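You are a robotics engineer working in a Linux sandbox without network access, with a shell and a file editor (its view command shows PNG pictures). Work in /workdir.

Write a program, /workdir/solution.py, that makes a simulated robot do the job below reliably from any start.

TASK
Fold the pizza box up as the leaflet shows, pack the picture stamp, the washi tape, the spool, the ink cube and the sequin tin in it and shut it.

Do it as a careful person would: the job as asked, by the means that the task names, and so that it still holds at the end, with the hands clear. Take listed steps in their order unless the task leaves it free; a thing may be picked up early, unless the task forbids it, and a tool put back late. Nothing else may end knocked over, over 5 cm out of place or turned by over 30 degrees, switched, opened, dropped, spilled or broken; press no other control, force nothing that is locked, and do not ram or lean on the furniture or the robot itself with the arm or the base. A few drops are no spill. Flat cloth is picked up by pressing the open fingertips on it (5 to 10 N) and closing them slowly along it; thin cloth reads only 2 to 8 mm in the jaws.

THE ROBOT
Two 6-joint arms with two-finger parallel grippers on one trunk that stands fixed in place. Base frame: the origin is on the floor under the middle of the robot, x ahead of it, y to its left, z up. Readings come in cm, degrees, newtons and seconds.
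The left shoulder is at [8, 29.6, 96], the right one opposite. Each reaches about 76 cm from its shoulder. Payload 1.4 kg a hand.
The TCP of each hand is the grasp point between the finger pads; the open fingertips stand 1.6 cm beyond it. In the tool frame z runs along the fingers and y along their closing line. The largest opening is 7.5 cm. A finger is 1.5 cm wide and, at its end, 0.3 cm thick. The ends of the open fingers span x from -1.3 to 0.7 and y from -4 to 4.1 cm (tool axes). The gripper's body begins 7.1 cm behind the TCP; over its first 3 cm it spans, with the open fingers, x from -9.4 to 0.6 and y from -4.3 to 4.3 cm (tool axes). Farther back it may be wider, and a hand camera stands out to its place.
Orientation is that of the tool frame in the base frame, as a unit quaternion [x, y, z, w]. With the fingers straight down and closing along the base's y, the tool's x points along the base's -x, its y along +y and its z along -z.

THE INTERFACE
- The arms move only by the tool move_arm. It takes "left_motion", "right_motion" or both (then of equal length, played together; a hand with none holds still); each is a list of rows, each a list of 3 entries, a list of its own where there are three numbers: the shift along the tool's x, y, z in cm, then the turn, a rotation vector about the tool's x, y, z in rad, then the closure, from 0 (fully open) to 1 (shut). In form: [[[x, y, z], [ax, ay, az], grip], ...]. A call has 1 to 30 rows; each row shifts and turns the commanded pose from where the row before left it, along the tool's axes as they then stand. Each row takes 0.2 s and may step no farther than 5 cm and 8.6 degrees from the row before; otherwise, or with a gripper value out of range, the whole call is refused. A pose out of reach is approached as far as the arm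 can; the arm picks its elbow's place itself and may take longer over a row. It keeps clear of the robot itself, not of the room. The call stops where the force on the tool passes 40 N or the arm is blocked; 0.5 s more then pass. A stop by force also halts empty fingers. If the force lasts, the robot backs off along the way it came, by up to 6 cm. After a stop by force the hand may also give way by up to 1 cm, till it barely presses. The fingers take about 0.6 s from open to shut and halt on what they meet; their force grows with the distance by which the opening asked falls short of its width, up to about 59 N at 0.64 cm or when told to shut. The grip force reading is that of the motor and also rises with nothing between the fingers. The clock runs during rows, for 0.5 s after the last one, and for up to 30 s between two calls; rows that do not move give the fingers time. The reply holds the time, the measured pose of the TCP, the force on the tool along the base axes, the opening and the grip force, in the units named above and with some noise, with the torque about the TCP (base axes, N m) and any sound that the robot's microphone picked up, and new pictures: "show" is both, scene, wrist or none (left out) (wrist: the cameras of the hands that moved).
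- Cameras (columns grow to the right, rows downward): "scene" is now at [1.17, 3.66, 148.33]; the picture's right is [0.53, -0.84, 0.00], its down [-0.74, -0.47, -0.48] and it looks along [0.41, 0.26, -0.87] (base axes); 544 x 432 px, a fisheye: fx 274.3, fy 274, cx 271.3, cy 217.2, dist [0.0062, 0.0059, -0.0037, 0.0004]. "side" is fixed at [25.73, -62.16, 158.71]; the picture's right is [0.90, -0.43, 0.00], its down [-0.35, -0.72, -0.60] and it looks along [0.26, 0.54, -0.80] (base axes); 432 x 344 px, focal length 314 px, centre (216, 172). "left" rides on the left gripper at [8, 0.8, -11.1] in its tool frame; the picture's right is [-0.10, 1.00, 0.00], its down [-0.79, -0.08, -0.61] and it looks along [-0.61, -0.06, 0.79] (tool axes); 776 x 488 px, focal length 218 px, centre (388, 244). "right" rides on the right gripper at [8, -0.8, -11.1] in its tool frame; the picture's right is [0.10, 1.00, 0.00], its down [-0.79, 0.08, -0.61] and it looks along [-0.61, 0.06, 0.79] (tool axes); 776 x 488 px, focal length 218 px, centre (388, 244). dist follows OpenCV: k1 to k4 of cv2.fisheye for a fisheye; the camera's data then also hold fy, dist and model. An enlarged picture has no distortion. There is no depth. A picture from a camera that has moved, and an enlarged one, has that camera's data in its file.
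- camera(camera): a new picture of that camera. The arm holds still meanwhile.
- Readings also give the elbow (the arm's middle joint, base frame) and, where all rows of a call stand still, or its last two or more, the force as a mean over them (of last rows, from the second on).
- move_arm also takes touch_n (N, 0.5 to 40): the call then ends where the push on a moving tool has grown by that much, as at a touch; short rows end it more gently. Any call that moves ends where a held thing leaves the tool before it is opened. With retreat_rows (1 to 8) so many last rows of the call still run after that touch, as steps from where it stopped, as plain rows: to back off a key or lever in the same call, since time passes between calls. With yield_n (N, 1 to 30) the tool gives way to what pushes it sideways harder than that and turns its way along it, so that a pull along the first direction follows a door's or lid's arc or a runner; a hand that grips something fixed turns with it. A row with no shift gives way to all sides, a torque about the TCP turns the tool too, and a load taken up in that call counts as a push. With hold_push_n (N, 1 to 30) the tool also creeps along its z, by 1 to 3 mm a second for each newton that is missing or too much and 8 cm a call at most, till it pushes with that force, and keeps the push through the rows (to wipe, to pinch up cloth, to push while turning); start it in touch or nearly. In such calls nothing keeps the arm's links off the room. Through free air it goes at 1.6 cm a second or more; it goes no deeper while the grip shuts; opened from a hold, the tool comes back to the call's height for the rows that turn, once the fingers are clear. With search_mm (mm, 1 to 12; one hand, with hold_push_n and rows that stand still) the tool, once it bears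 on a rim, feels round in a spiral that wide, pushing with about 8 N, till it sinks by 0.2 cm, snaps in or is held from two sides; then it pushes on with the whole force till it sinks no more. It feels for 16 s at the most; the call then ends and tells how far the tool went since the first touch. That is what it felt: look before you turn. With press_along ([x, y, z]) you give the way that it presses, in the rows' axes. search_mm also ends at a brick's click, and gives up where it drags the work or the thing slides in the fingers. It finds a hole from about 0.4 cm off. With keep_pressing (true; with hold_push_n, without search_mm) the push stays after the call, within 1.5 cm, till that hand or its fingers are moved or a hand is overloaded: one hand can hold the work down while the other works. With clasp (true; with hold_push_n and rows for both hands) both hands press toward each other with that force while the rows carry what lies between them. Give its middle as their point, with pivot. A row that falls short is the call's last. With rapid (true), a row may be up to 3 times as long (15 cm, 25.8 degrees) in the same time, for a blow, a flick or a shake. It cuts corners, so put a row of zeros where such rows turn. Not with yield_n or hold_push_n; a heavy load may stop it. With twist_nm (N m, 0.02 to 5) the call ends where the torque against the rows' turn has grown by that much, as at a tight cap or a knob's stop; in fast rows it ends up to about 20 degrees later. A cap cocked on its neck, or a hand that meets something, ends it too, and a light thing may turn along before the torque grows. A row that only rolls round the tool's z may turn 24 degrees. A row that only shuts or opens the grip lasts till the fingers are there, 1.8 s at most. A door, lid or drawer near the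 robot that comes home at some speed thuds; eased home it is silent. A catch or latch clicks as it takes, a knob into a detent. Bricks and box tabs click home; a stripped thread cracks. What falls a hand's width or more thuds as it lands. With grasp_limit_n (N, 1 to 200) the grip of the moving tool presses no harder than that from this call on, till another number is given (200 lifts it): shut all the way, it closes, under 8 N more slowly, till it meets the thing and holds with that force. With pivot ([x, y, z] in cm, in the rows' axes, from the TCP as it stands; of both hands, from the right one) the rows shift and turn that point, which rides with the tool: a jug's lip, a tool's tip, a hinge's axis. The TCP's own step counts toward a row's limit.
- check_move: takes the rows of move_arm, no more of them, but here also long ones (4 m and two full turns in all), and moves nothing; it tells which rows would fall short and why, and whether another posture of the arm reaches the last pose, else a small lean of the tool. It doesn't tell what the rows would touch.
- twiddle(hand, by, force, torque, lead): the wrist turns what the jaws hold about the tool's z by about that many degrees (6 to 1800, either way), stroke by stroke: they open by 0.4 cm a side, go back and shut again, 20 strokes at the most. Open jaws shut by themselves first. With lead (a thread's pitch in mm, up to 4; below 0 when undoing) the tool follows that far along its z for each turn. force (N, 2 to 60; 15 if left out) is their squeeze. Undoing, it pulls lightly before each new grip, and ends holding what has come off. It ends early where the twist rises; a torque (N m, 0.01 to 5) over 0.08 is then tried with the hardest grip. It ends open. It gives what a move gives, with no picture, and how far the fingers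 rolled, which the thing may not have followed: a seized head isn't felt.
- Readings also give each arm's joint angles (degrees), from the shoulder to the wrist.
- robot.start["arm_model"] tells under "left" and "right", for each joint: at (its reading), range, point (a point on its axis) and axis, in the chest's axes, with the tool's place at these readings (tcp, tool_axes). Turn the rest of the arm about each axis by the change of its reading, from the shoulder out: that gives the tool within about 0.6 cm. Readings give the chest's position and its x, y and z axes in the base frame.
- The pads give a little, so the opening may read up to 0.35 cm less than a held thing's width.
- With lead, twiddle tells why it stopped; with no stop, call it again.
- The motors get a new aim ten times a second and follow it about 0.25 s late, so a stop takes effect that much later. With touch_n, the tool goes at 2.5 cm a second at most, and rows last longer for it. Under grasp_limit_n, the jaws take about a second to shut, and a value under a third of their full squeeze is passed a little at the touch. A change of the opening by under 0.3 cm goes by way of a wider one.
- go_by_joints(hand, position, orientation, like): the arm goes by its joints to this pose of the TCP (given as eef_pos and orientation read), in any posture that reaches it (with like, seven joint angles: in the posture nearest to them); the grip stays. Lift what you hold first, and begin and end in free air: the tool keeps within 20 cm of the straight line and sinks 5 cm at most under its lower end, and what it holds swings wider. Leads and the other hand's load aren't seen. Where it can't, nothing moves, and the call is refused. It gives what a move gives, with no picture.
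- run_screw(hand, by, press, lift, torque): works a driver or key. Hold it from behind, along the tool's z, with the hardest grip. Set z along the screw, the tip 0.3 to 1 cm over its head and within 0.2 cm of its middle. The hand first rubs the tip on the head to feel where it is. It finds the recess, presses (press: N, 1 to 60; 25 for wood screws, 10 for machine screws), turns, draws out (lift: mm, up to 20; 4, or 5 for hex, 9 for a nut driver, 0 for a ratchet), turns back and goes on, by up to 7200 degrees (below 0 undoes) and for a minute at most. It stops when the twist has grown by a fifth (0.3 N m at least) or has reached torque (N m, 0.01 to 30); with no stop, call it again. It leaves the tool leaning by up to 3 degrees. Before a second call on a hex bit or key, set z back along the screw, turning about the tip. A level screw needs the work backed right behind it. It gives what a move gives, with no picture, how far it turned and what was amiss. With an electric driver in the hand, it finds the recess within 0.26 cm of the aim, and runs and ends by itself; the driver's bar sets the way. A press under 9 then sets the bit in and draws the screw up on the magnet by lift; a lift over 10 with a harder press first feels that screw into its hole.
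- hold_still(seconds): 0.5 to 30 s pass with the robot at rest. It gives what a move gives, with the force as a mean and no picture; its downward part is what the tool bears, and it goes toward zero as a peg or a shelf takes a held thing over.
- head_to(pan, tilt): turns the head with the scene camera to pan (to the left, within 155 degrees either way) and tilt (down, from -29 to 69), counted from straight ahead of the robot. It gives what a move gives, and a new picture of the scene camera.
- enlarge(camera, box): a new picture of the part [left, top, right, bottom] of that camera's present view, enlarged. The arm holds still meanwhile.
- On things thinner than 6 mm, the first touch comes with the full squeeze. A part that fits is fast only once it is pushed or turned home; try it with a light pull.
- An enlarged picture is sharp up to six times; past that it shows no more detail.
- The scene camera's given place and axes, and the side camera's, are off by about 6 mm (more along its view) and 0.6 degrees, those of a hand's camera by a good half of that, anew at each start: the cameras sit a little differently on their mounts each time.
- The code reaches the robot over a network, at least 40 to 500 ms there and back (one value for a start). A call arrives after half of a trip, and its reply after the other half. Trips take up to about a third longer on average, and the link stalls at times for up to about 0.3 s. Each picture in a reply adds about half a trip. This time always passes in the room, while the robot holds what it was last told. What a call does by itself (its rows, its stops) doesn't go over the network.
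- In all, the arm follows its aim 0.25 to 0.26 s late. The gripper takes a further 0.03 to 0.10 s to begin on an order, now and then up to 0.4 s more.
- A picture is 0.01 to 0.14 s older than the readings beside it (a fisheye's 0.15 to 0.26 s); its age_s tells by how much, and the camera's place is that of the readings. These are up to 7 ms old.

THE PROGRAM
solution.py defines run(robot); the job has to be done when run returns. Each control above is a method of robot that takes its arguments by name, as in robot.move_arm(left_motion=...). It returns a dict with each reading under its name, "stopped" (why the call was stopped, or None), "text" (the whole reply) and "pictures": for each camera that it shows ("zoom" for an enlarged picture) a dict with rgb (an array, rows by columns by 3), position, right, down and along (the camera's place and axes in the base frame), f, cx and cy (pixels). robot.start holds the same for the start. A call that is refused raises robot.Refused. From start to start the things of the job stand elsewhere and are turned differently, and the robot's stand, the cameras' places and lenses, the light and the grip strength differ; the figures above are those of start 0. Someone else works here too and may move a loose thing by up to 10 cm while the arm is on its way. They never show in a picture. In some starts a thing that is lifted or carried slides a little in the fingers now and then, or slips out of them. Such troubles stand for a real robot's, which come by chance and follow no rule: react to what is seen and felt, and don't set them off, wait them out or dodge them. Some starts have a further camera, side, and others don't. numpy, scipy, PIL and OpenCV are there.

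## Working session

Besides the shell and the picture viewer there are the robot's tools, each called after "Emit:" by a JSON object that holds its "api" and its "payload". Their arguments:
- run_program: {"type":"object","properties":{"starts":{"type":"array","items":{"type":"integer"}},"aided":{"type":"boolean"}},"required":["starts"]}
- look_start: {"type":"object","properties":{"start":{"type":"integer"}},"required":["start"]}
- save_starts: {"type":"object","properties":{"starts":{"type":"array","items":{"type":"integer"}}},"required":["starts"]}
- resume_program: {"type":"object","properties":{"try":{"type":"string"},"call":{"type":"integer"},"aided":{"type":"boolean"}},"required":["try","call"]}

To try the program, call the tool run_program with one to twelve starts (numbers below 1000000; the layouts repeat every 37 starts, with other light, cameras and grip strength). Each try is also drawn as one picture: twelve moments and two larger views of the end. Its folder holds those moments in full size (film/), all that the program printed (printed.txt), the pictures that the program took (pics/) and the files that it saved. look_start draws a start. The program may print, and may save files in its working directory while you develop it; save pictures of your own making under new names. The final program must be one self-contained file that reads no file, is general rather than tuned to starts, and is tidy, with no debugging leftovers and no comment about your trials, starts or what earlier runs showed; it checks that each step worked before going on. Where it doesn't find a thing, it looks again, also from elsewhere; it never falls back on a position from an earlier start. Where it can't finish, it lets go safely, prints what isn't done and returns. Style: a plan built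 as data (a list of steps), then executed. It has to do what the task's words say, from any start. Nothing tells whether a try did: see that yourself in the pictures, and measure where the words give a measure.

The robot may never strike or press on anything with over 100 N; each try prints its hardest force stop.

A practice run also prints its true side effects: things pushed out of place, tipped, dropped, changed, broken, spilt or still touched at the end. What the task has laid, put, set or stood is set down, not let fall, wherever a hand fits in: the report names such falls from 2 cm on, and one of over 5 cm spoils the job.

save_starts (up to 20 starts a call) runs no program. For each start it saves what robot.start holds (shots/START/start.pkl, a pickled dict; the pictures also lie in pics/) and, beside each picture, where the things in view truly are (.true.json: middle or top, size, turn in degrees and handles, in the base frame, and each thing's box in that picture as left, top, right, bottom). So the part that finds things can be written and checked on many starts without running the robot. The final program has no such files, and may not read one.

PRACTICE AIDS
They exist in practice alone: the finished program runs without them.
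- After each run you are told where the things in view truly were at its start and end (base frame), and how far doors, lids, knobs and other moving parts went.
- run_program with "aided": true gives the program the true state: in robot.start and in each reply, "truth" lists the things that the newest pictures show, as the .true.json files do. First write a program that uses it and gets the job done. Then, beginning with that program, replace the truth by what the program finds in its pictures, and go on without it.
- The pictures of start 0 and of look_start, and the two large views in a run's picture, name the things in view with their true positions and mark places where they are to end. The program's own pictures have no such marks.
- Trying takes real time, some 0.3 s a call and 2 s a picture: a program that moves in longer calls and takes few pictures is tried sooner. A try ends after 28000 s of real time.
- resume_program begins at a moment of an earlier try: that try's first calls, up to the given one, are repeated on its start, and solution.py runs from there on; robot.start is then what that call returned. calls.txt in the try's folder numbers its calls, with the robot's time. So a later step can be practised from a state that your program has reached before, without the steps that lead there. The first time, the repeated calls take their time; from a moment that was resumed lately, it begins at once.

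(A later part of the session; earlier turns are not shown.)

View /workdir/pics/endA.png

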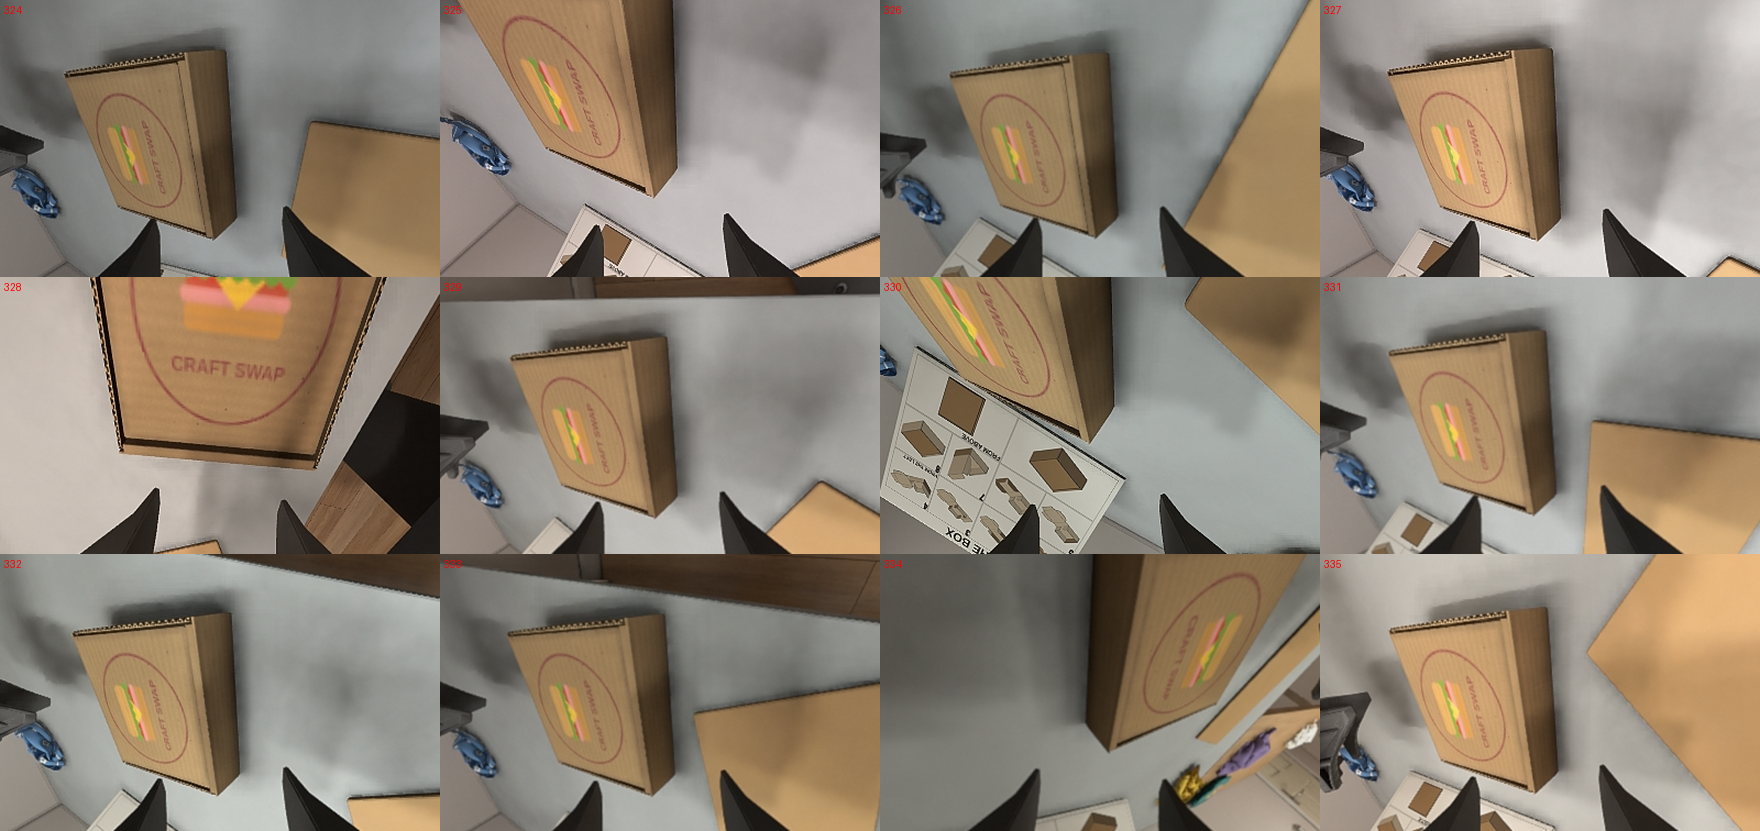

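View /workdir/pics/endB.png

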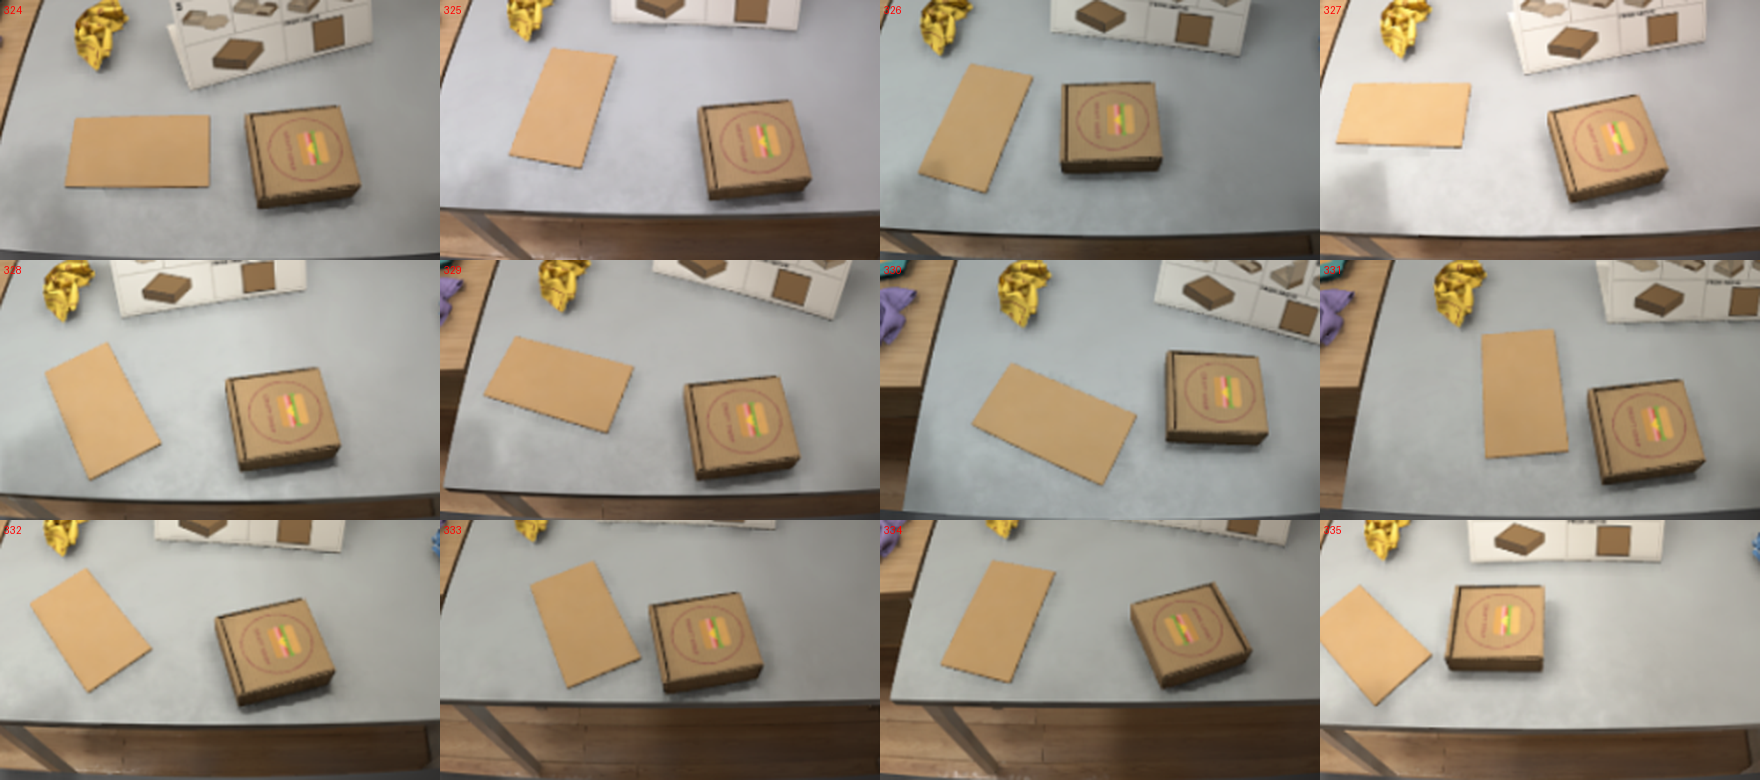

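Emit:
{"api": "run_program", "payload": {"starts": [343,344,345,346,347,348,349,350,351,352,356,360]}}

```text
start 343: the program ran to its end; ended at 1654 s after 748 calls; force stops 0; side effects: none; picture: runs/111_start343/film.png
truly, at the start (base frame, cm): pizza box middle [50.9, -29.0, 74.1], turned 172.0 degrees; picture stamp middle [54.2, 3.9, 75.9], turned 106.0 degrees; pizza box inside top [50.8, -29.1, 74.3], turned 172.0 degrees; washi tape middle [45.2, 2.1, 75.7], turned 100.0 degrees; spool middle [48.4, 10.2, 76.3], turned 100.0 degrees; ink cube middle [57.8, 12.1, 75.8], turned 91.0 degrees; sequin tin middle [63.3, 5.6, 75.9], turned 100.0 degrees; pizza box right front ear middle [41.8, -16.3, 74.1], turned to -0.0 degrees (shut 90.0, open 0.0); pizza box right side middle [40.2, -27.5, 74.1], turned to -0.0 degrees (shut 90.0, open 0.0); pizza box wall top middle [52.8, -15.0, 74.1], turned to -0.0 degrees (shut 90.0, open 0.0); pizza box front wall middle [52.4, -17.8, 74.1], turned to -0.0 degrees (shut 90.0, open 0.0); pizza box inner wall middle [53.2, -12.2, 74.1], turned to -0.0 degrees (shut 90.0, open 0.0); pizza box right back ear middle [38.7, -38.5, 74.1], turned to 0.0 degrees (shut 90.0, open 0.0); goods board middle [53.6, 7.3, 74.4], turned 100.0 degrees; pizza box left front ear middle [63.0, -19.3, 74.1], turned to -0.0 degrees (shut 90.0, open 0.0); pizza box back wall middle [49.3, -40.1, 74.1], turned to -0.0 degrees (shut 90.0, open 0.0)
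truly, at the end (base frame, cm): pizza box middle [44.6, -10.7, 74.1], turned -167.0 degrees; picture stamp middle [42.3, -15.0, 75.4], turned 104.0 degrees; pizza box inside top [44.6, -10.8, 74.3], turned -167.0 degrees; washi tape middle [48.7, -15.0, 75.2], turned -26.0 degrees; spool middle [47.4, -10.3, 75.8], turned 152.0 degrees; ink cube middle [46.8, -5.6, 75.3], turned 14.0 degrees; sequin tin middle [41.1, -9.0, 75.4], turned 51.0 degrees; pizza box right back ear middle [41.3, -20.0, 76.7], turned to 89.9 degrees (shut 90.0, open 0.0); pizza box back wall middle [46.6, -19.2, 76.7], turned to 87.7 degrees (shut 90.0, open 0.0); pizza box right lid wing middle [37.2, -12.9, 77.0], turned to 90.3 degrees (shut 90.0, open 0.0); pizza box right side middle [36.6, -12.6, 76.7], turned to 89.6 degrees (shut 90.0, open 0.0); pizza box left back ear middle [51.7, -17.6, 76.7], turned to 89.5 degrees (shut 90.0, open 0.0); pizza box lid middle [44.7, -11.4, 78.9], turned to 94.4 degrees (shut 90.0, open 0.0); pizza box left lid wing middle [52.0, -9.4, 77.0], turned to 95.9 degrees (shut 90.0, open 0.0); pizza box right front ear middle [37.6, -3.8, 76.7], turned to 89.6 degrees (shut 90.0, open 0.0); pizza box left side middle [52.5, -8.8, 76.7], turned to 89.6 degrees (shut 90.0, open 0.0)
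truly, parts that move: pizza box right front ear turns from 90 (shut) to 0 (open) degrees: -0 at the start, -27.8 to 155.9 on the way, 89.6 at the end; pizza box right side turns from 90 (shut) to 0 (open) degrees: -0 at the start, -0 to 148.3 on the way, 89.6 at the end; pizza box wall top turns from 90 (shut) to 0 (open) degrees: -0 at the start, -0.2 to 88.5 on the way, 88.5 at the end; pizza box front wall turns from 90 (shut) to 0 (open) degrees: -0 at the start, -5.9 to 90.5 on the way, 89.5 at the end; pizza box inner wall turns from 90 (shut) to 0 (open) degrees: -0 at the start, -0.3 to 109.2 on the way, 92 at the end; pizza box right back ear turns from 90 (shut) to 0 (open) degrees: 0 at the start, -28 to 162 on the way, 89.9 at the end; pizza box left front ear turns from 90 (shut) to 0 (open) degrees: -0 at the start, -33.2 to 156.5 on the way, 89.6 at the end; pizza box back wall turns from 90 (shut) to 0 (open) degrees: -0 at the start, -1.7 to 90.6 on the way, 87.7 at the end
done: stand the sides up
done: crease the sides
done: turn the ears in
done: raise the front wall
done: roll the inner wall into its slots
done: stand the wings up
done: stand the flap up
done: pack the goods
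done: set right any that have shifted
done: raise the back wall
done: shut the lid
done: press the tabs home

start 344: the program ran to its end; ended at 149 s after 68 calls; force stops 0; side effects: none; picture: runs/111_start344/film.png
truly, at the start (base frame, cm): pizza box middle [35.1, -29.3, 74.1], turned 148.0 degrees; picture stamp middle [37.3, 28.2, 75.9], turned -102.0 degrees; pizza box inside top [35.0, -29.5, 74.3], turned 148.0 degrees; washi tape middle [46.1, 25.6, 75.7], turned -108.0 degrees; spool middle [39.5, 19.9, 76.3], turned -108.0 degrees; ink cube middle [30.3, 22.7, 75.8], turned -117.0 degrees; sequin tin middle [28.6, 31.0, 75.9], turned -108.0 degrees; goods board middle [36.3, 25.0, 74.4], turned -108.0 degrees; pizza box right front ear middle [31.9, -14.1, 74.1], turned to -0.0 degrees (shut 90.0, open 0.0); pizza box right side middle [26.0, -23.7, 74.1], turned to -0.0 degrees (shut 90.0, open 0.0); pizza box inner wall middle [44.0, -14.9, 74.1], turned to 0.0 degrees (shut 90.0, open 0.0); pizza box wall top middle [42.5, -17.3, 74.1], turned to -0.0 degrees (shut 90.0, open 0.0); pizza box front wall middle [41.0, -19.8, 74.1], turned to -0.0 degrees (shut 90.0, open 0.0); pizza box right back ear middle [20.1, -33.2, 74.1], turned to 0.0 degrees (shut 90.0, open 0.0); pizza box left front ear middle [50.1, -25.4, 74.1], turned to -0.0 degrees (shut 90.0, open 0.0); pizza box back wall middle [29.2, -38.9, 74.1], turned to -0.0 degrees (shut 90.0, open 0.0)
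truly, at the end (base frame, cm): pizza box middle [35.1, -29.3, 74.1], turned 148.0 degrees; picture stamp middle [37.3, 28.2, 75.9], turned -102.0 degrees; pizza box inside top [35.0, -29.5, 74.3], turned 148.0 degrees; washi tape middle [46.1, 25.6, 75.7], turned -108.0 degrees; spool middle [39.5, 19.9, 76.3], turned -108.0 degrees; ink cube middle [30.3, 22.7, 75.8], turned -117.0 degrees; sequin tin middle [28.6, 31.0, 75.9], turned -108.0 degrees; pizza box back wall middle [29.2, -38.9, 74.1], turned to -0.0 degrees (shut 90.0, open 0.0); pizza box left back ear middle [38.4, -44.5, 74.1], turned to 0.0 degrees (shut 90.0, open 0.0); pizza box lid middle [23.6, -48.0, 74.1], turned to -0.0 degrees (shut 90.0, open 0.0); pizza box left lid wing middle [31.7, -53.4, 74.1], turned to 0.0 degrees (shut 90.0, open 0.0); pizza box right back ear middle [20.1, -33.2, 74.1], turned to 0.0 degrees (shut 90.0, open 0.0); pizza box left side middle [44.2, -35.0, 74.1], turned to -0.0 degrees (shut 90.0, open 0.0); pizza box right lid wing middle [15.2, -43.2, 74.1], turned to 0.0 degrees (shut 90.0, open 0.0); goods board middle [36.3, 25.0, 74.4], turned -108.0 degrees; pizza box right side middle [26.0, -23.7, 74.1], turned to -0.0 degrees (shut 90.0, open 0.0)
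truly, parts that move: pizza box right front ear turns from 90 (shut) to 0 (open) degrees: -0 at the start, -0 to -0 on the way, -0 at the end; pizza box right side turns from 90 (shut) to 0 (open) degrees: -0 at the start, -0 to -0 on the way, -0 at the end; pizza box inner wall turns from 90 (shut) to 0 (open) degrees: 0 at the start, 0 to 0 on the way, 0 at the end; pizza box wall top turns from 90 (shut) to 0 (open) degrees: -0 at the start, -0 to -0 on the way, -0 at the end; pizza box front wall turns from 90 (shut) to 0 (open) degrees: -0 at the start, -0 to -0 on the way, -0 at the end; pizza box right back ear turns from 90 (shut) to 0 (open) degrees: 0 at the start, 0 to 0 on the way, 0 at the end; pizza box left front ear turns from 90 (shut) to 0 (open) degrees: -0 at the start, -0 to -0 on the way, -0 at the end; pizza box back wall turns from 90 (shut) to 0 (open) degrees: -0 at the start, -0 to -0 on the way, -0 at the end
stopped, as the left arm could not get to its place; not done: stand the sides up, crease the sides, turn the ears in, raise the front wall, roll the inner wall into its slots, stand the wings up, stand the flap up, pack the goods, set right any that have shifted, raise the back wall, shut the lid, press the tabs home

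start 345: the program ran to its end; ended at 1738 s after 714 calls; force stops 0; side effects: none; picture: runs/111_start345/film.png
truly, at the start (base frame, cm): pizza box middle [48.4, -6.0, 74.1], turned 170.0 degrees; picture stamp middle [48.5, 25.6, 75.9], turned 69.0 degrees; pizza box inside top [48.3, -6.2, 74.3], turned 170.0 degrees; washi tape middle [40.2, 29.6, 75.7], turned 63.0 degrees; spool middle [47.7, 34.1, 76.3], turned 63.0 degrees; ink cube middle [56.3, 29.9, 75.8], turned 54.0 degrees; sequin tin middle [56.7, 21.4, 75.9], turned 63.0 degrees; pizza box right side middle [37.8, -4.2, 74.1], turned to -0.0 degrees (shut 90.0, open 0.0); pizza box right back ear middle [35.9, -15.2, 74.1], turned to 0.0 degrees (shut 90.0, open 0.0); pizza box right front ear middle [39.8, 6.9, 74.1], turned to -0.0 degrees (shut 90.0, open 0.0); pizza box back wall middle [46.4, -17.1, 74.1], turned to -0.0 degrees (shut 90.0, open 0.0); pizza box front wall middle [50.3, 5.0, 74.1], turned to -0.0 degrees (shut 90.0, open 0.0); goods board middle [50.1, 28.6, 74.4], turned 63.0 degrees; pizza box right lid wing middle [35.0, -26.3, 74.1], turned to 0.0 degrees (shut 90.0, open 0.0); pizza box wall top middle [50.8, 7.9, 74.1], turned to -0.0 degrees (shut 90.0, open 0.0); pizza box inner wall middle [51.3, 10.7, 74.1], turned to -0.0 degrees (shut 90.0, open 0.0)
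truly, at the end (base frame, cm): pizza box middle [41.6, 8.6, 74.1], turned 174.0 degrees; picture stamp middle [38.2, 5.2, 75.4], turned -96.0 degrees; pizza box inside top [41.6, 8.5, 74.3], turned 174.0 degrees; washi tape middle [44.0, 3.4, 75.2], turned -33.0 degrees; spool middle [44.3, 8.4, 75.8], turned -33.0 degrees; ink cube middle [45.0, 12.7, 75.3], turned -6.0 degrees; sequin tin middle [39.0, 12.0, 75.4], turned -17.0 degrees; goods board middle [50.1, 28.6, 74.4], turned 63.0 degrees; pizza box right front ear middle [37.2, 17.5, 76.7], turned to 89.6 degrees (shut 90.0, open 0.0); pizza box wall top middle [42.5, 16.9, 79.3], turned to 88.6 degrees (shut 90.0, open 0.0); pizza box front wall middle [42.5, 17.3, 76.7], turned to 89.5 degrees (shut 90.0, open 0.0); pizza box inner wall middle [42.4, 16.6, 76.7], turned to 91.9 degrees (shut 90.0, open 0.0); pizza box lid flap middle [42.4, 16.2, 76.7], turned to 84.3 degrees (shut 90.0, open 0.0); pizza box left front ear middle [47.7, 16.4, 76.7], turned to 89.6 degrees (shut 90.0, open 0.0); pizza box right side middle [33.4, 9.5, 76.7], turned to 89.5 degrees (shut 90.0, open 0.0); pizza box right lid wing middle [33.9, 9.0, 77.0], turned to 90.1 degrees (shut 90.0, open 0.0)
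truly, parts that move: pizza box right side turns from 90 (shut) to 0 (open) degrees: -0 at the start, -0 to 149.2 on the way, 89.5 at the end; pizza box right back ear turns from 90 (shut) to 0 (open) degrees: 0 at the start, -32 to 162.8 on the way, 89.7 at the end; pizza box right front ear turns from 90 (shut) to 0 (open) degrees: -0 at the start, -31.5 to 156.1 on the way, 89.6 at the end; pizza box back wall turns from 90 (shut) to 0 (open) degrees: -0 at the start, -0.9 to 90.6 on the way, 87.8 at the end; pizza box front wall turns from 90 (shut) to 0 (open) degrees: -0 at the start, -6.7 to 90.5 on the way, 89.5 at the end; pizza box right lid wing turns from 90 (shut) to 0 (open) degrees: 0 at the start, -8.2 to 154.3 on the way, 90.1 at the end; pizza box wall top turns from 90 (shut) to 0 (open) degrees: -0 at the start, -0.2 to 96.8 on the way, 88.6 at the end; pizza box inner wall turns from 90 (shut) to 0 (open) degrees: -0 at the start, -0.2 to 109.5 on the way, 91.9 at the end
done: stand the sides up
done: crease the sides
done: turn the ears in
done: raise the front wall
done: roll the inner wall into its slots
done: stand the wings up
done: stand the flap up
done: pack the goods
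done: set right any that have shifted
done: raise the back wall
done: shut the lid
done: press the tabs home

start 346: the program ran to its end; ended at 1955 s after 993 calls; force stops 4, the hardest at 40 N; side effects: none; picture: runs/111_start346/film.png
truly, at the start (base frame, cm): pizza box middle [47.0, -17.4, 74.1], turned 169.0 degrees; picture stamp middle [50.3, 10.1, 75.9], turned 110.0 degrees; pizza box inside top [46.9, -17.6, 74.3], turned 169.0 degrees; washi tape middle [41.4, 7.7, 75.7], turned 104.0 degrees; spool middle [44.1, 15.9, 76.3], turned 104.0 degrees; ink cube middle [53.4, 18.4, 75.8], turned 95.0 degrees; sequin tin middle [59.2, 12.3, 75.9], turned 104.0 degrees; pizza box right side middle [36.4, -15.4, 74.1], turned to -0.0 degrees (shut 90.0, open 0.0); pizza box right back ear middle [34.4, -26.4, 74.1], turned to 0.0 degrees (shut 90.0, open 0.0); pizza box right front ear middle [38.5, -4.4, 74.1], turned to -0.0 degrees (shut 90.0, open 0.0); pizza box back wall middle [44.9, -28.5, 74.1], turned to -0.0 degrees (shut 90.0, open 0.0); pizza box front wall middle [49.1, -6.4, 74.1], turned to -0.0 degrees (shut 90.0, open 0.0); pizza box wall top middle [49.6, -3.5, 74.1], turned to -0.0 degrees (shut 90.0, open 0.0); pizza box inner wall middle [50.1, -0.8, 74.1], turned to -0.0 degrees (shut 90.0, open 0.0); pizza box right lid wing middle [33.3, -37.5, 74.1], turned to 0.0 degrees (shut 90.0, open 0.0); pizza box left side middle [57.5, -19.4, 74.1], turned to -0.0 degrees (shut 90.0, open 0.0)
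truly, at the end (base frame, cm): pizza box middle [39.1, -10.2, 74.1], turned -173.0 degrees; picture stamp middle [36.3, -14.0, 75.4], turned 97.0 degrees; pizza box inside top [39.1, -10.4, 74.3], turned -173.0 degrees; washi tape middle [42.6, -15.2, 75.2], turned 51.0 degrees; spool middle [41.7, -10.0, 75.8], turned 35.0 degrees; ink cube middle [41.6, -5.6, 75.3], turned 7.0 degrees; sequin tin middle [35.6, -7.8, 75.4], turned 66.0 degrees; pizza box right back ear middle [34.8, -19.1, 76.7], turned to 89.7 degrees (shut 90.0, open 0.0); pizza box back wall middle [40.1, -18.9, 76.7], turned to 87.6 degrees (shut 90.0, open 0.0); pizza box left back ear middle [45.3, -17.9, 76.7], turned to 89.5 degrees (shut 90.0, open 0.0); pizza box right lid wing middle [31.5, -11.5, 77.0], turned to 89.7 degrees (shut 90.0, open 0.0); pizza box lid middle [39.1, -10.9, 79.0], turned to 94.1 degrees (shut 90.0, open 0.0); pizza box right side middle [30.9, -11.2, 76.7], turned to 89.5 degrees (shut 90.0, open 0.0); goods board middle [49.5, 13.4, 74.4], turned 104.0 degrees; pizza box left lid wing middle [46.5, -9.7, 77.0], turned to 96.4 degrees (shut 90.0, open 0.0); pizza box left side middle [47.1, -9.2, 76.7], turned to 90.1 degrees (shut 90.0, open 0.0)
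truly, parts that move: pizza box right side turns from 90 (shut) to 0 (open) degrees: -0 at the start, -0 to 144.4 on the way, 89.5 at the end; pizza box right back ear turns from 90 (shut) to 0 (open) degrees: 0 at the start, -18.5 to 161.7 on the way, 89.7 at the end; pizza box right front ear turns from 90 (shut) to 0 (open) degrees: -0 at the start, -18.2 to 155.8 on the way, 89.6 at the end; pizza box back wall turns from 90 (shut) to 0 (open) degrees: -0 at the start, -8.7 to 90.5 on the way, 87.6 at the end; pizza box front wall turns from 90 (shut) to 0 (open) degrees: -0 at the start, -9.2 to 90.5 on the way, 89.5 at the end; pizza box wall top turns from 90 (shut) to 0 (open) degrees: -0 at the start, -0.2 to 97.1 on the way, 88.8 at the end; pizza box inner wall turns from 90 (shut) to 0 (open) degrees: -0 at the start, -0.5 to 109.6 on the way, 91.7 at the end; pizza box right lid wing turns from 90 (shut) to 0 (open) degrees: 0 at the start, -0.3 to 161.7 on the way, 89.7 at the end
done: stand the sides up
done: crease the sides
done: turn the ears in
done: raise the front wall
done: roll the inner wall into its slots
done: stand the wings up
done: stand the flap up
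done: pack the goods
done: set right any that have shifted
done: raise the back wall
done: shut the lid
done: press the tabs home

start 347: the program ran to its end; ended at 1743 s after 850 calls; force stops 0; side effects: none; picture: runs/111_start347/film.png
truly, at the start (base frame, cm): pizza box middle [44.0, -9.5, 74.1], turned 153.0 degrees; picture stamp middle [36.2, 26.5, 75.9], turned -180.0 degrees; pizza box inside top [43.9, -9.7, 74.3], turned 153.0 degrees; washi tape middle [35.5, 17.3, 75.7], turned 174.0 degrees; spool middle [28.6, 22.7, 76.3], turned 174.0 degrees; ink cube middle [29.4, 32.2, 75.8], turned 165.0 degrees; sequin tin middle [37.1, 35.7, 75.9], turned 174.0 degrees; goods board middle [32.8, 26.8, 74.4], turned 174.0 degrees; pizza box right side middle [34.4, -4.7, 74.1], turned to -0.0 degrees (shut 90.0, open 0.0); pizza box right back ear middle [29.4, -14.7, 74.1], turned to 0.0 degrees (shut 90.0, open 0.0); pizza box right front ear middle [39.4, 5.3, 74.1], turned to -0.0 degrees (shut 90.0, open 0.0); pizza box back wall middle [38.9, -19.6, 74.1], turned to -0.0 degrees (shut 90.0, open 0.0); pizza box front wall middle [49.0, 0.5, 74.1], turned to -0.0 degrees (shut 90.0, open 0.0); pizza box right lid wing middle [25.3, -25.1, 74.1], turned to 0.0 degrees (shut 90.0, open 0.0); pizza box wall top middle [50.3, 3.1, 74.1], turned to -0.0 degrees (shut 90.0, open 0.0); pizza box inner wall middle [51.6, 5.6, 74.1], turned to -0.0 degrees (shut 90.0, open 0.0)
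truly, at the end (base frame, cm): pizza box middle [36.9, -13.2, 74.1], turned -176.0 degrees; picture stamp middle [34.1, -17.1, 75.4], turned 94.0 degrees; pizza box inside top [36.9, -13.3, 74.3], turned -176.0 degrees; washi tape middle [40.4, -19.0, 75.2], turned -154.0 degrees; spool middle [39.7, -13.3, 75.8], turned 14.0 degrees; ink cube middle [39.6, -8.9, 75.3], turned -176.0 degrees; sequin tin middle [33.9, -10.9, 75.4], turned 74.0 degrees; goods board middle [32.9, 26.8, 74.4], turned 174.0 degrees; pizza box right back ear middle [32.2, -21.9, 76.7], turned to 89.4 degrees (shut 90.0, open 0.0); pizza box back wall middle [37.5, -21.9, 76.7], turned to 87.6 degrees (shut 90.0, open 0.0); pizza box left back ear middle [42.8, -21.1, 76.7], turned to 89.5 degrees (shut 90.0, open 0.0); pizza box lid middle [37.0, -13.9, 79.2], turned to 92.8 degrees (shut 90.0, open 0.0); pizza box right lid wing middle [29.4, -14.1, 77.2], turned to 95.4 degrees (shut 90.0, open 0.0); pizza box right side middle [28.7, -13.7, 76.7], turned to 89.3 degrees (shut 90.0, open 0.0); pizza box left lid wing middle [44.6, -13.0, 77.2], turned to 90.3 degrees (shut 90.0, open 0.0); pizza box left side middle [45.1, -12.6, 76.7], turned to 89.3 degrees (shut 90.0, open 0.0)
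truly, parts that move: pizza box right side turns from 90 (shut) to 0 (open) degrees: -0 at the start, -0 to 148.7 on the way, 89.3 at the end; pizza box right back ear turns from 90 (shut) to 0 (open) degrees: 0 at the start, -29.8 to 162.6 on the way, 89.4 at the end; pizza box right front ear turns from 90 (shut) to 0 (open) degrees: -0 at the start, -29.3 to 156.1 on the way, 89.6 at the end; pizza box back wall turns from 90 (shut) to 0 (open) degrees: -0 at the start, -0.7 to 90.5 on the way, 87.6 at the end; pizza box front wall turns from 90 (shut) to 0 (open) degrees: -0 at the start, -1.9 to 90.5 on the way, 89.5 at the end; pizza box right lid wing turns from 90 (shut) to 0 (open) degrees: 0 at the start, 0 to 161.1 on the way, 95.4 at the end; pizza box wall top turns from 90 (shut) to 0 (open) degrees: -0 at the start, -1.1 to 97.3 on the way, 88.5 at the end; pizza box inner wall turns from 90 (shut) to 0 (open) degrees: -0 at the start, -0.5 to 107.5 on the way, 92 at the end
done: stand the sides up
done: crease the sides
done: turn the ears in
done: raise the front wall
done: roll the inner wall into its slots
done: stand the wings up
done: stand the flap up
done: pack the goods
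done: set right any that have shifted
done: raise the back wall
done: shut the lid
done: press the tabs home

start 348: the program ran to its end; ended at 1642 s after 748 calls; force stops 1, the hardest at 40 N; side effects: none; picture: runs/111_start348/film.png
truly, at the start (base frame, cm): pizza box middle [47.5, -18.6, 74.1], turned -168.0 degrees; picture stamp middle [47.8, 22.5, 75.9], turned 29.0 degrees; pizza box inside top [47.6, -18.8, 74.3], turned -168.0 degrees; washi tape middle [44.1, 30.9, 75.7], turned 23.0 degrees; spool middle [52.7, 29.5, 76.3], turned 23.0 degrees; ink cube middle [56.6, 20.7, 75.8], turned 14.0 degrees; sequin tin middle [51.4, 14.0, 75.9], turned 23.0 degrees; pizza box right front ear middle [34.8, -9.8, 74.1], turned to -0.0 degrees (shut 90.0, open 0.0); pizza box inner wall middle [44.1, -2.0, 74.1], turned to -0.0 degrees (shut 90.0, open 0.0); pizza box wall top middle [44.7, -4.8, 74.1], turned to -0.0 degrees (shut 90.0, open 0.0); pizza box right side middle [37.0, -20.8, 74.1], turned to -0.0 degrees (shut 90.0, open 0.0); pizza box front wall middle [45.3, -7.6, 74.1], turned to -0.0 degrees (shut 90.0, open 0.0); pizza box left front ear middle [55.7, -5.5, 74.1], turned to -0.0 degrees (shut 90.0, open 0.0); pizza box right back ear middle [39.3, -31.7, 74.1], turned to 0.0 degrees (shut 90.0, open 0.0); pizza box left side middle [58.0, -16.5, 74.1], turned to -0.0 degrees (shut 90.0, open 0.0); pizza box back wall middle [49.8, -29.6, 74.1], turned to -0.0 degrees (shut 90.0, open 0.0)
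truly, at the end (base frame, cm): pizza box middle [41.3, -9.1, 74.1], turned -167.0 degrees; picture stamp middle [39.2, -13.4, 75.4], turned -77.0 degrees; pizza box inside top [41.3, -9.2, 74.3], turned -167.0 degrees; washi tape middle [45.2, -13.2, 75.2], turned -54.0 degrees; spool middle [43.9, -8.5, 75.8], turned -54.0 degrees; ink cube middle [43.4, -4.1, 75.3], turned -78.0 degrees; sequin tin middle [37.7, -7.3, 75.4], turned -9.0 degrees; pizza box right back ear middle [37.9, -18.4, 76.7], turned to 89.7 degrees (shut 90.0, open 0.0); goods board middle [51.0, 23.8, 74.4], turned 23.0 degrees; pizza box back wall middle [43.2, -17.6, 76.7], turned to 87.6 degrees (shut 90.0, open 0.0); pizza box right lid wing middle [33.8, -11.2, 77.1], turned to 89.0 degrees (shut 90.0, open 0.0); pizza box left back ear middle [48.2, -16.1, 76.6], turned to 89.5 degrees (shut 90.0, open 0.0); pizza box right side middle [33.3, -10.9, 76.7], turned to 89.5 degrees (shut 90.0, open 0.0); pizza box lid middle [41.5, -9.8, 79.1], turned to 93.6 degrees (shut 90.0, open 0.0); pizza box left lid wing middle [48.6, -7.9, 77.1], turned to 98.3 degrees (shut 90.0, open 0.0)
truly, parts that move: pizza box right front ear turns from 90 (shut) to 0 (open) degrees: -0 at the start, -28.2 to 155.6 on the way, 89.6 at the end; pizza box inner wall turns from 90 (shut) to 0 (open) degrees: -0 at the start, -0.5 to 102.1 on the way, 92.4 at the end; pizza box wall top turns from 90 (shut) to 0 (open) degrees: -0 at the start, -0.2 to 97.5 on the way, 88.1 at the end; pizza box right side turns from 90 (shut) to 0 (open) degrees: -0 at the start, -0 to 148.5 on the way, 89.5 at the end; pizza box front wall turns from 90 (shut) to 0 (open) degrees: -0 at the start, -2.2 to 90.5 on the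 way, 89.5 at the end; pizza box left front ear turns from 90 (shut) to 0 (open) degrees: -0 at the start, -57.5 to 156.4 on the way, 89.6 at the end; pizza box right back ear turns from 90 (shut) to 0 (open) degrees: 0 at the start, -28.7 to 162 on the way, 89.7 at the end; pizza box left side turns from 90 (shut) to 0 (open) degrees: -0 at the start, -0 to 156.9 on the way, 91.1 at the end
done: stand the sides up
done: crease the sides
done: turn the ears in
done: raise the front wall
done: roll the inner wall into its slots
done: stand the wings up
done: stand the flap up
done: pack the goods
done: set right any that have shifted
done: raise the back wall
done: shut the lid
done: press the tabs home

start 349: the program ran to its end; ended at 2207 s after 1054 calls; force stops 2, the hardest at 40 N; side effects: none; picture: runs/111_start349/film.png
truly, at the start (base frame, cm): pizza box middle [46.9, -21.1, 74.1], turned 171.0 degrees; picture stamp middle [63.7, 13.4, 75.9], turned 170.0 degrees; pizza box inside top [46.9, -21.3, 74.3], turned 171.0 degrees; washi tape middle [61.4, 4.5, 75.7], turned 164.0 degrees; spool middle [55.6, 11.0, 76.3], turned 164.0 degrees; ink cube middle [58.0, 20.3, 75.8], turned 155.0 degrees; sequin tin middle [66.3, 22.3, 75.9], turned 164.0 degrees; pizza box right front ear middle [38.2, -8.3, 74.1], turned to -0.0 degrees (shut 90.0, open 0.0); pizza box right side middle [36.3, -19.4, 74.1], turned to -0.0 degrees (shut 90.0, open 0.0); pizza box front wall middle [48.7, -10.1, 74.1], turned to -0.0 degrees (shut 90.0, open 0.0); pizza box wall top middle [49.2, -7.2, 74.1], turned to -0.0 degrees (shut 90.0, open 0.0); pizza box inner wall middle [49.7, -4.4, 74.1], turned to -0.0 degrees (shut 90.0, open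 0.0); pizza box right back ear middle [34.5, -30.4, 74.1], turned to 0.0 degrees (shut 90.0, open 0.0); pizza box back wall middle [45.0, -32.2, 74.1], turned to -0.0 degrees (shut 90.0, open 0.0); goods board middle [60.5, 14.4, 74.4], turned 164.0 degrees; pizza box left front ear middle [59.3, -11.8, 74.1], turned to -0.0 degrees (shut 90.0, open 0.0)
truly, at the end (base frame, cm): pizza box middle [46.9, -7.4, 74.1], turned 178.0 degrees; picture stamp middle [43.7, -10.3, 75.4], turned 89.0 degrees; pizza box inside top [46.9, -7.6, 74.3], turned 178.0 degrees; washi tape middle [49.7, -11.7, 75.2], turned 43.0 degrees; spool middle [49.5, -7.3, 75.8], turned -78.0 degrees; ink cube middle [50.1, -3.3, 75.3], turned 88.0 degrees; sequin tin middle [44.1, -3.8, 75.4], turned 73.0 degrees; pizza box right back ear middle [41.3, -15.6, 76.7], turned to 89.5 degrees (shut 90.0, open 0.0); pizza box back wall middle [46.6, -16.2, 76.7], turned to 87.7 degrees (shut 90.0, open 0.0); pizza box left back ear middle [51.9, -16.0, 76.7], turned to 89.5 degrees (shut 90.0, open 0.0); pizza box right lid wing middle [39.2, -7.6, 76.9], turned to 90.2 degrees (shut 90.0, open 0.0); pizza box right side middle [38.8, -7.2, 76.7], turned to 89.6 degrees (shut 90.0, open 0.0); pizza box lid middle [46.9, -8.2, 78.9], turned to 94.5 degrees (shut 90.0, open 0.0); goods board middle [60.5, 14.3, 74.4], turned 164.0 degrees
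truly, parts that move: pizza box right front ear turns from 90 (shut) to 0 (open) degrees: -0 at the start, -32.5 to 156.7 on the way, 89.6 at the end; pizza box right side turns from 90 (shut) to 0 (open) degrees: -0 at the start, -6.3 to 149.5 on the way, 89.6 at the end; pizza box front wall turns from 90 (shut) to 0 (open) degrees: -0 at the start, -3.1 to 90.5 on the way, 89.5 at the end; pizza box wall top turns from 90 (shut) to 0 (open) degrees: -0 at the start, -1.5 to 97.2 on the way, 79.7 at the end; pizza box inner wall turns from 90 (shut) to 0 (open) degrees: -0 at the start, -0.4 to 109.8 on the way, 99.4 at the end; pizza box right back ear turns from 90 (shut) to 0 (open) degrees: 0 at the start, -33 to 161.5 on the way, 89.5 at the end; pizza box back wall turns from 90 (shut) to 0 (open) degrees: -0 at the start, -0.6 to 90.5 on the way, 87.7 at the end; pizza box left front ear turns from 90 (shut) to 0 (open) degrees: -0 at the start, -40 to 150.3 on the way, 89.6 at the end
done: stand the sides up
done: crease the sides
done: turn the ears in
done: raise the front wall
done: roll the inner wall into its slots
done: stand the wings up
done: stand the flap up
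done: pack the goods
done: set right any that have shifted
done: raise the back wall
done: shut the lid
done: press the tabs home

start 350: the program ran to its end; ended at 2023 s after 1005 calls; force stops 1, the hardest at 40 N; side effects: none; picture: runs/111_start350/film.png
truly, at the start (base frame, cm): pizza box middle [53.1, -22.4, 74.1], turned 177.0 degrees; picture stamp middle [53.8, 19.3, 75.9], turned -154.0 degrees; pizza box inside top [53.1, -22.6, 74.3], turned 177.0 degrees; washi tape middle [57.1, 10.7, 75.7], turned -160.0 degrees; spool middle [48.6, 12.5, 76.3], turned -160.0 degrees; ink cube middle [45.2, 21.5, 75.8], turned -169.0 degrees; sequin tin middle [50.7, 28.0, 75.9], turned -160.0 degrees; pizza box right front ear middle [43.0, -10.7, 74.1], turned to -0.0 degrees (shut 90.0, open 0.0); pizza box right side middle [42.4, -21.9, 74.1], turned to -0.0 degrees (shut 90.0, open 0.0); pizza box wall top middle [53.8, -8.3, 74.1], turned to -0.0 degrees (shut 90.0, open 0.0); pizza box front wall middle [53.6, -11.2, 74.1], turned to -0.0 degrees (shut 90.0, open 0.0); pizza box inner wall middle [53.9, -5.5, 74.1], turned to -0.0 degrees (shut 90.0, open 0.0); goods board middle [50.6, 18.2, 74.4], turned -160.0 degrees; pizza box right back ear middle [42.0, -33.1, 74.1], turned to 0.0 degrees (shut 90.0, open 0.0); pizza box left front ear middle [64.3, -11.7, 74.1], turned to -0.0 degrees (shut 90.0, open 0.0); pizza box back wall middle [52.6, -33.6, 74.1], turned to -0.0 degrees (shut 90.0, open 0.0)
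truly, at the end (base frame, cm): pizza box middle [45.4, -10.6, 74.1], turned -171.0 degrees; picture stamp middle [42.9, -15.1, 75.4], turned 99.0 degrees; pizza box inside top [45.4, -10.7, 74.3], turned -171.0 degrees; washi tape middle [49.2, -15.1, 75.2], turned 73.0 degrees; spool middle [48.0, -10.6, 75.8], turned -107.0 degrees; ink cube middle [47.8, -6.0, 75.3], turned 99.0 degrees; sequin tin middle [42.1, -8.7, 75.4], turned 118.0 degrees; pizza box right back ear middle [41.4, -19.6, 76.7], turned to 89.6 degrees (shut 90.0, open 0.0); pizza box back wall middle [46.7, -19.2, 76.7], turned to 87.6 degrees (shut 90.0, open 0.0); pizza box right lid wing middle [37.8, -12.1, 77.1], turned to 90.1 degrees (shut 90.0, open 0.0); pizza box right side middle [37.3, -11.8, 76.7], turned to 89.4 degrees (shut 90.0, open 0.0); pizza box left back ear middle [51.9, -18.0, 76.7], turned to 89.4 degrees (shut 90.0, open 0.0); pizza box lid middle [45.5, -11.3, 79.1], turned to 93.5 degrees (shut 90.0, open 0.0); goods board middle [50.6, 18.1, 74.4], turned -160.0 degrees; pizza box left lid wing middle [52.9, -9.8, 77.1], turned to 95.1 degrees (shut 90.0, open 0.0); pizza box left side middle [53.4, -9.3, 76.7], turned to 89.4 degrees (shut 90.0, open 0.0)
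truly, parts that move: pizza box right front ear turns from 90 (shut) to 0 (open) degrees: -0 at the start, -50.5 to 155.9 on the way, 89.6 at the end; pizza box right side turns from 90 (shut) to 0 (open) degrees: -0 at the start, -0.9 to 154.4 on the way, 89.4 at the end; pizza box wall top turns from 90 (shut) to 0 (open) degrees: -0 at the start, -0.1 to 97.2 on the way, 86.5 at the end; pizza box front wall turns from 90 (shut) to 0 (open) degrees: -0 at the start, -1.4 to 90.5 on the way, 89.5 at the end; pizza box inner wall turns from 90 (shut) to 0 (open) degrees: -0 at the start, -0.3 to 110.1 on the way, 93.9 at the end; pizza box right back ear turns from 90 (shut) to 0 (open) degrees: 0 at the start, -50.9 to 162.4 on the way, 89.6 at the end; pizza box left front ear turns from 90 (shut) to 0 (open) degrees: -0 at the start, -30.7 to 152.8 on the way, 89.6 at the end; pizza box back wall turns from 90 (shut) to 0 (open) degrees: -0 at the start, -0.5 to 90.5 on the way, 87.6 at the end
done: stand the sides up
done: crease the sides
done: turn the ears in
done: raise the front wall
done: roll the inner wall into its slots
done: stand the wings up
done: stand the flap up
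done: pack the goods
done: set right any that have shifted
done: raise the back wall
done: shut the lid
done: press the tabs home

start 351: the program ran to its end; ended at 1962 s after 908 calls; force stops 3, the hardest at 40 N; side effects: none; picture: runs/111_start351/film.png
truly, at the start (base frame, cm): pizza box middle [48.6, -18.5, 74.1], turned -176.0 degrees; picture stamp middle [47.9, 18.3, 75.9], turned 146.0 degrees; pizza box inside top [48.6, -18.7, 74.3], turned -176.0 degrees; washi tape middle [42.1, 11.1, 75.7], turned 140.0 degrees; spool middle [39.5, 19.5, 76.3], turned 140.0 degrees; ink cube middle [45.6, 26.9, 75.8], turned 131.0 degrees; sequin tin middle [53.9, 25.3, 75.9], turned 140.0 degrees; pizza box right front ear middle [37.0, -8.1, 74.1], turned to -0.0 degrees (shut 90.0, open 0.0); pizza box right side middle [37.9, -19.4, 74.1], turned to -0.0 degrees (shut 90.0, open 0.0); pizza box front wall middle [47.7, -7.3, 74.1], turned to -0.0 degrees (shut 90.0, open 0.0); pizza box wall top middle [47.5, -4.5, 74.1], turned to -0.0 degrees (shut 90.0, open 0.0); pizza box inner wall middle [47.3, -1.6, 74.1], turned to -0.0 degrees (shut 90.0, open 0.0); pizza box right back ear middle [38.8, -30.5, 74.1], turned to 0.0 degrees (shut 90.0, open 0.0); pizza box left front ear middle [58.4, -6.5, 74.1], turned to -0.0 degrees (shut 90.0, open 0.0); pizza box back wall middle [49.4, -29.7, 74.1], turned to -0.0 degrees (shut 90.0, open 0.0); pizza box left side middle [59.3, -17.7, 74.1], turned to -0.0 degrees (shut 90.0, open 0.0)
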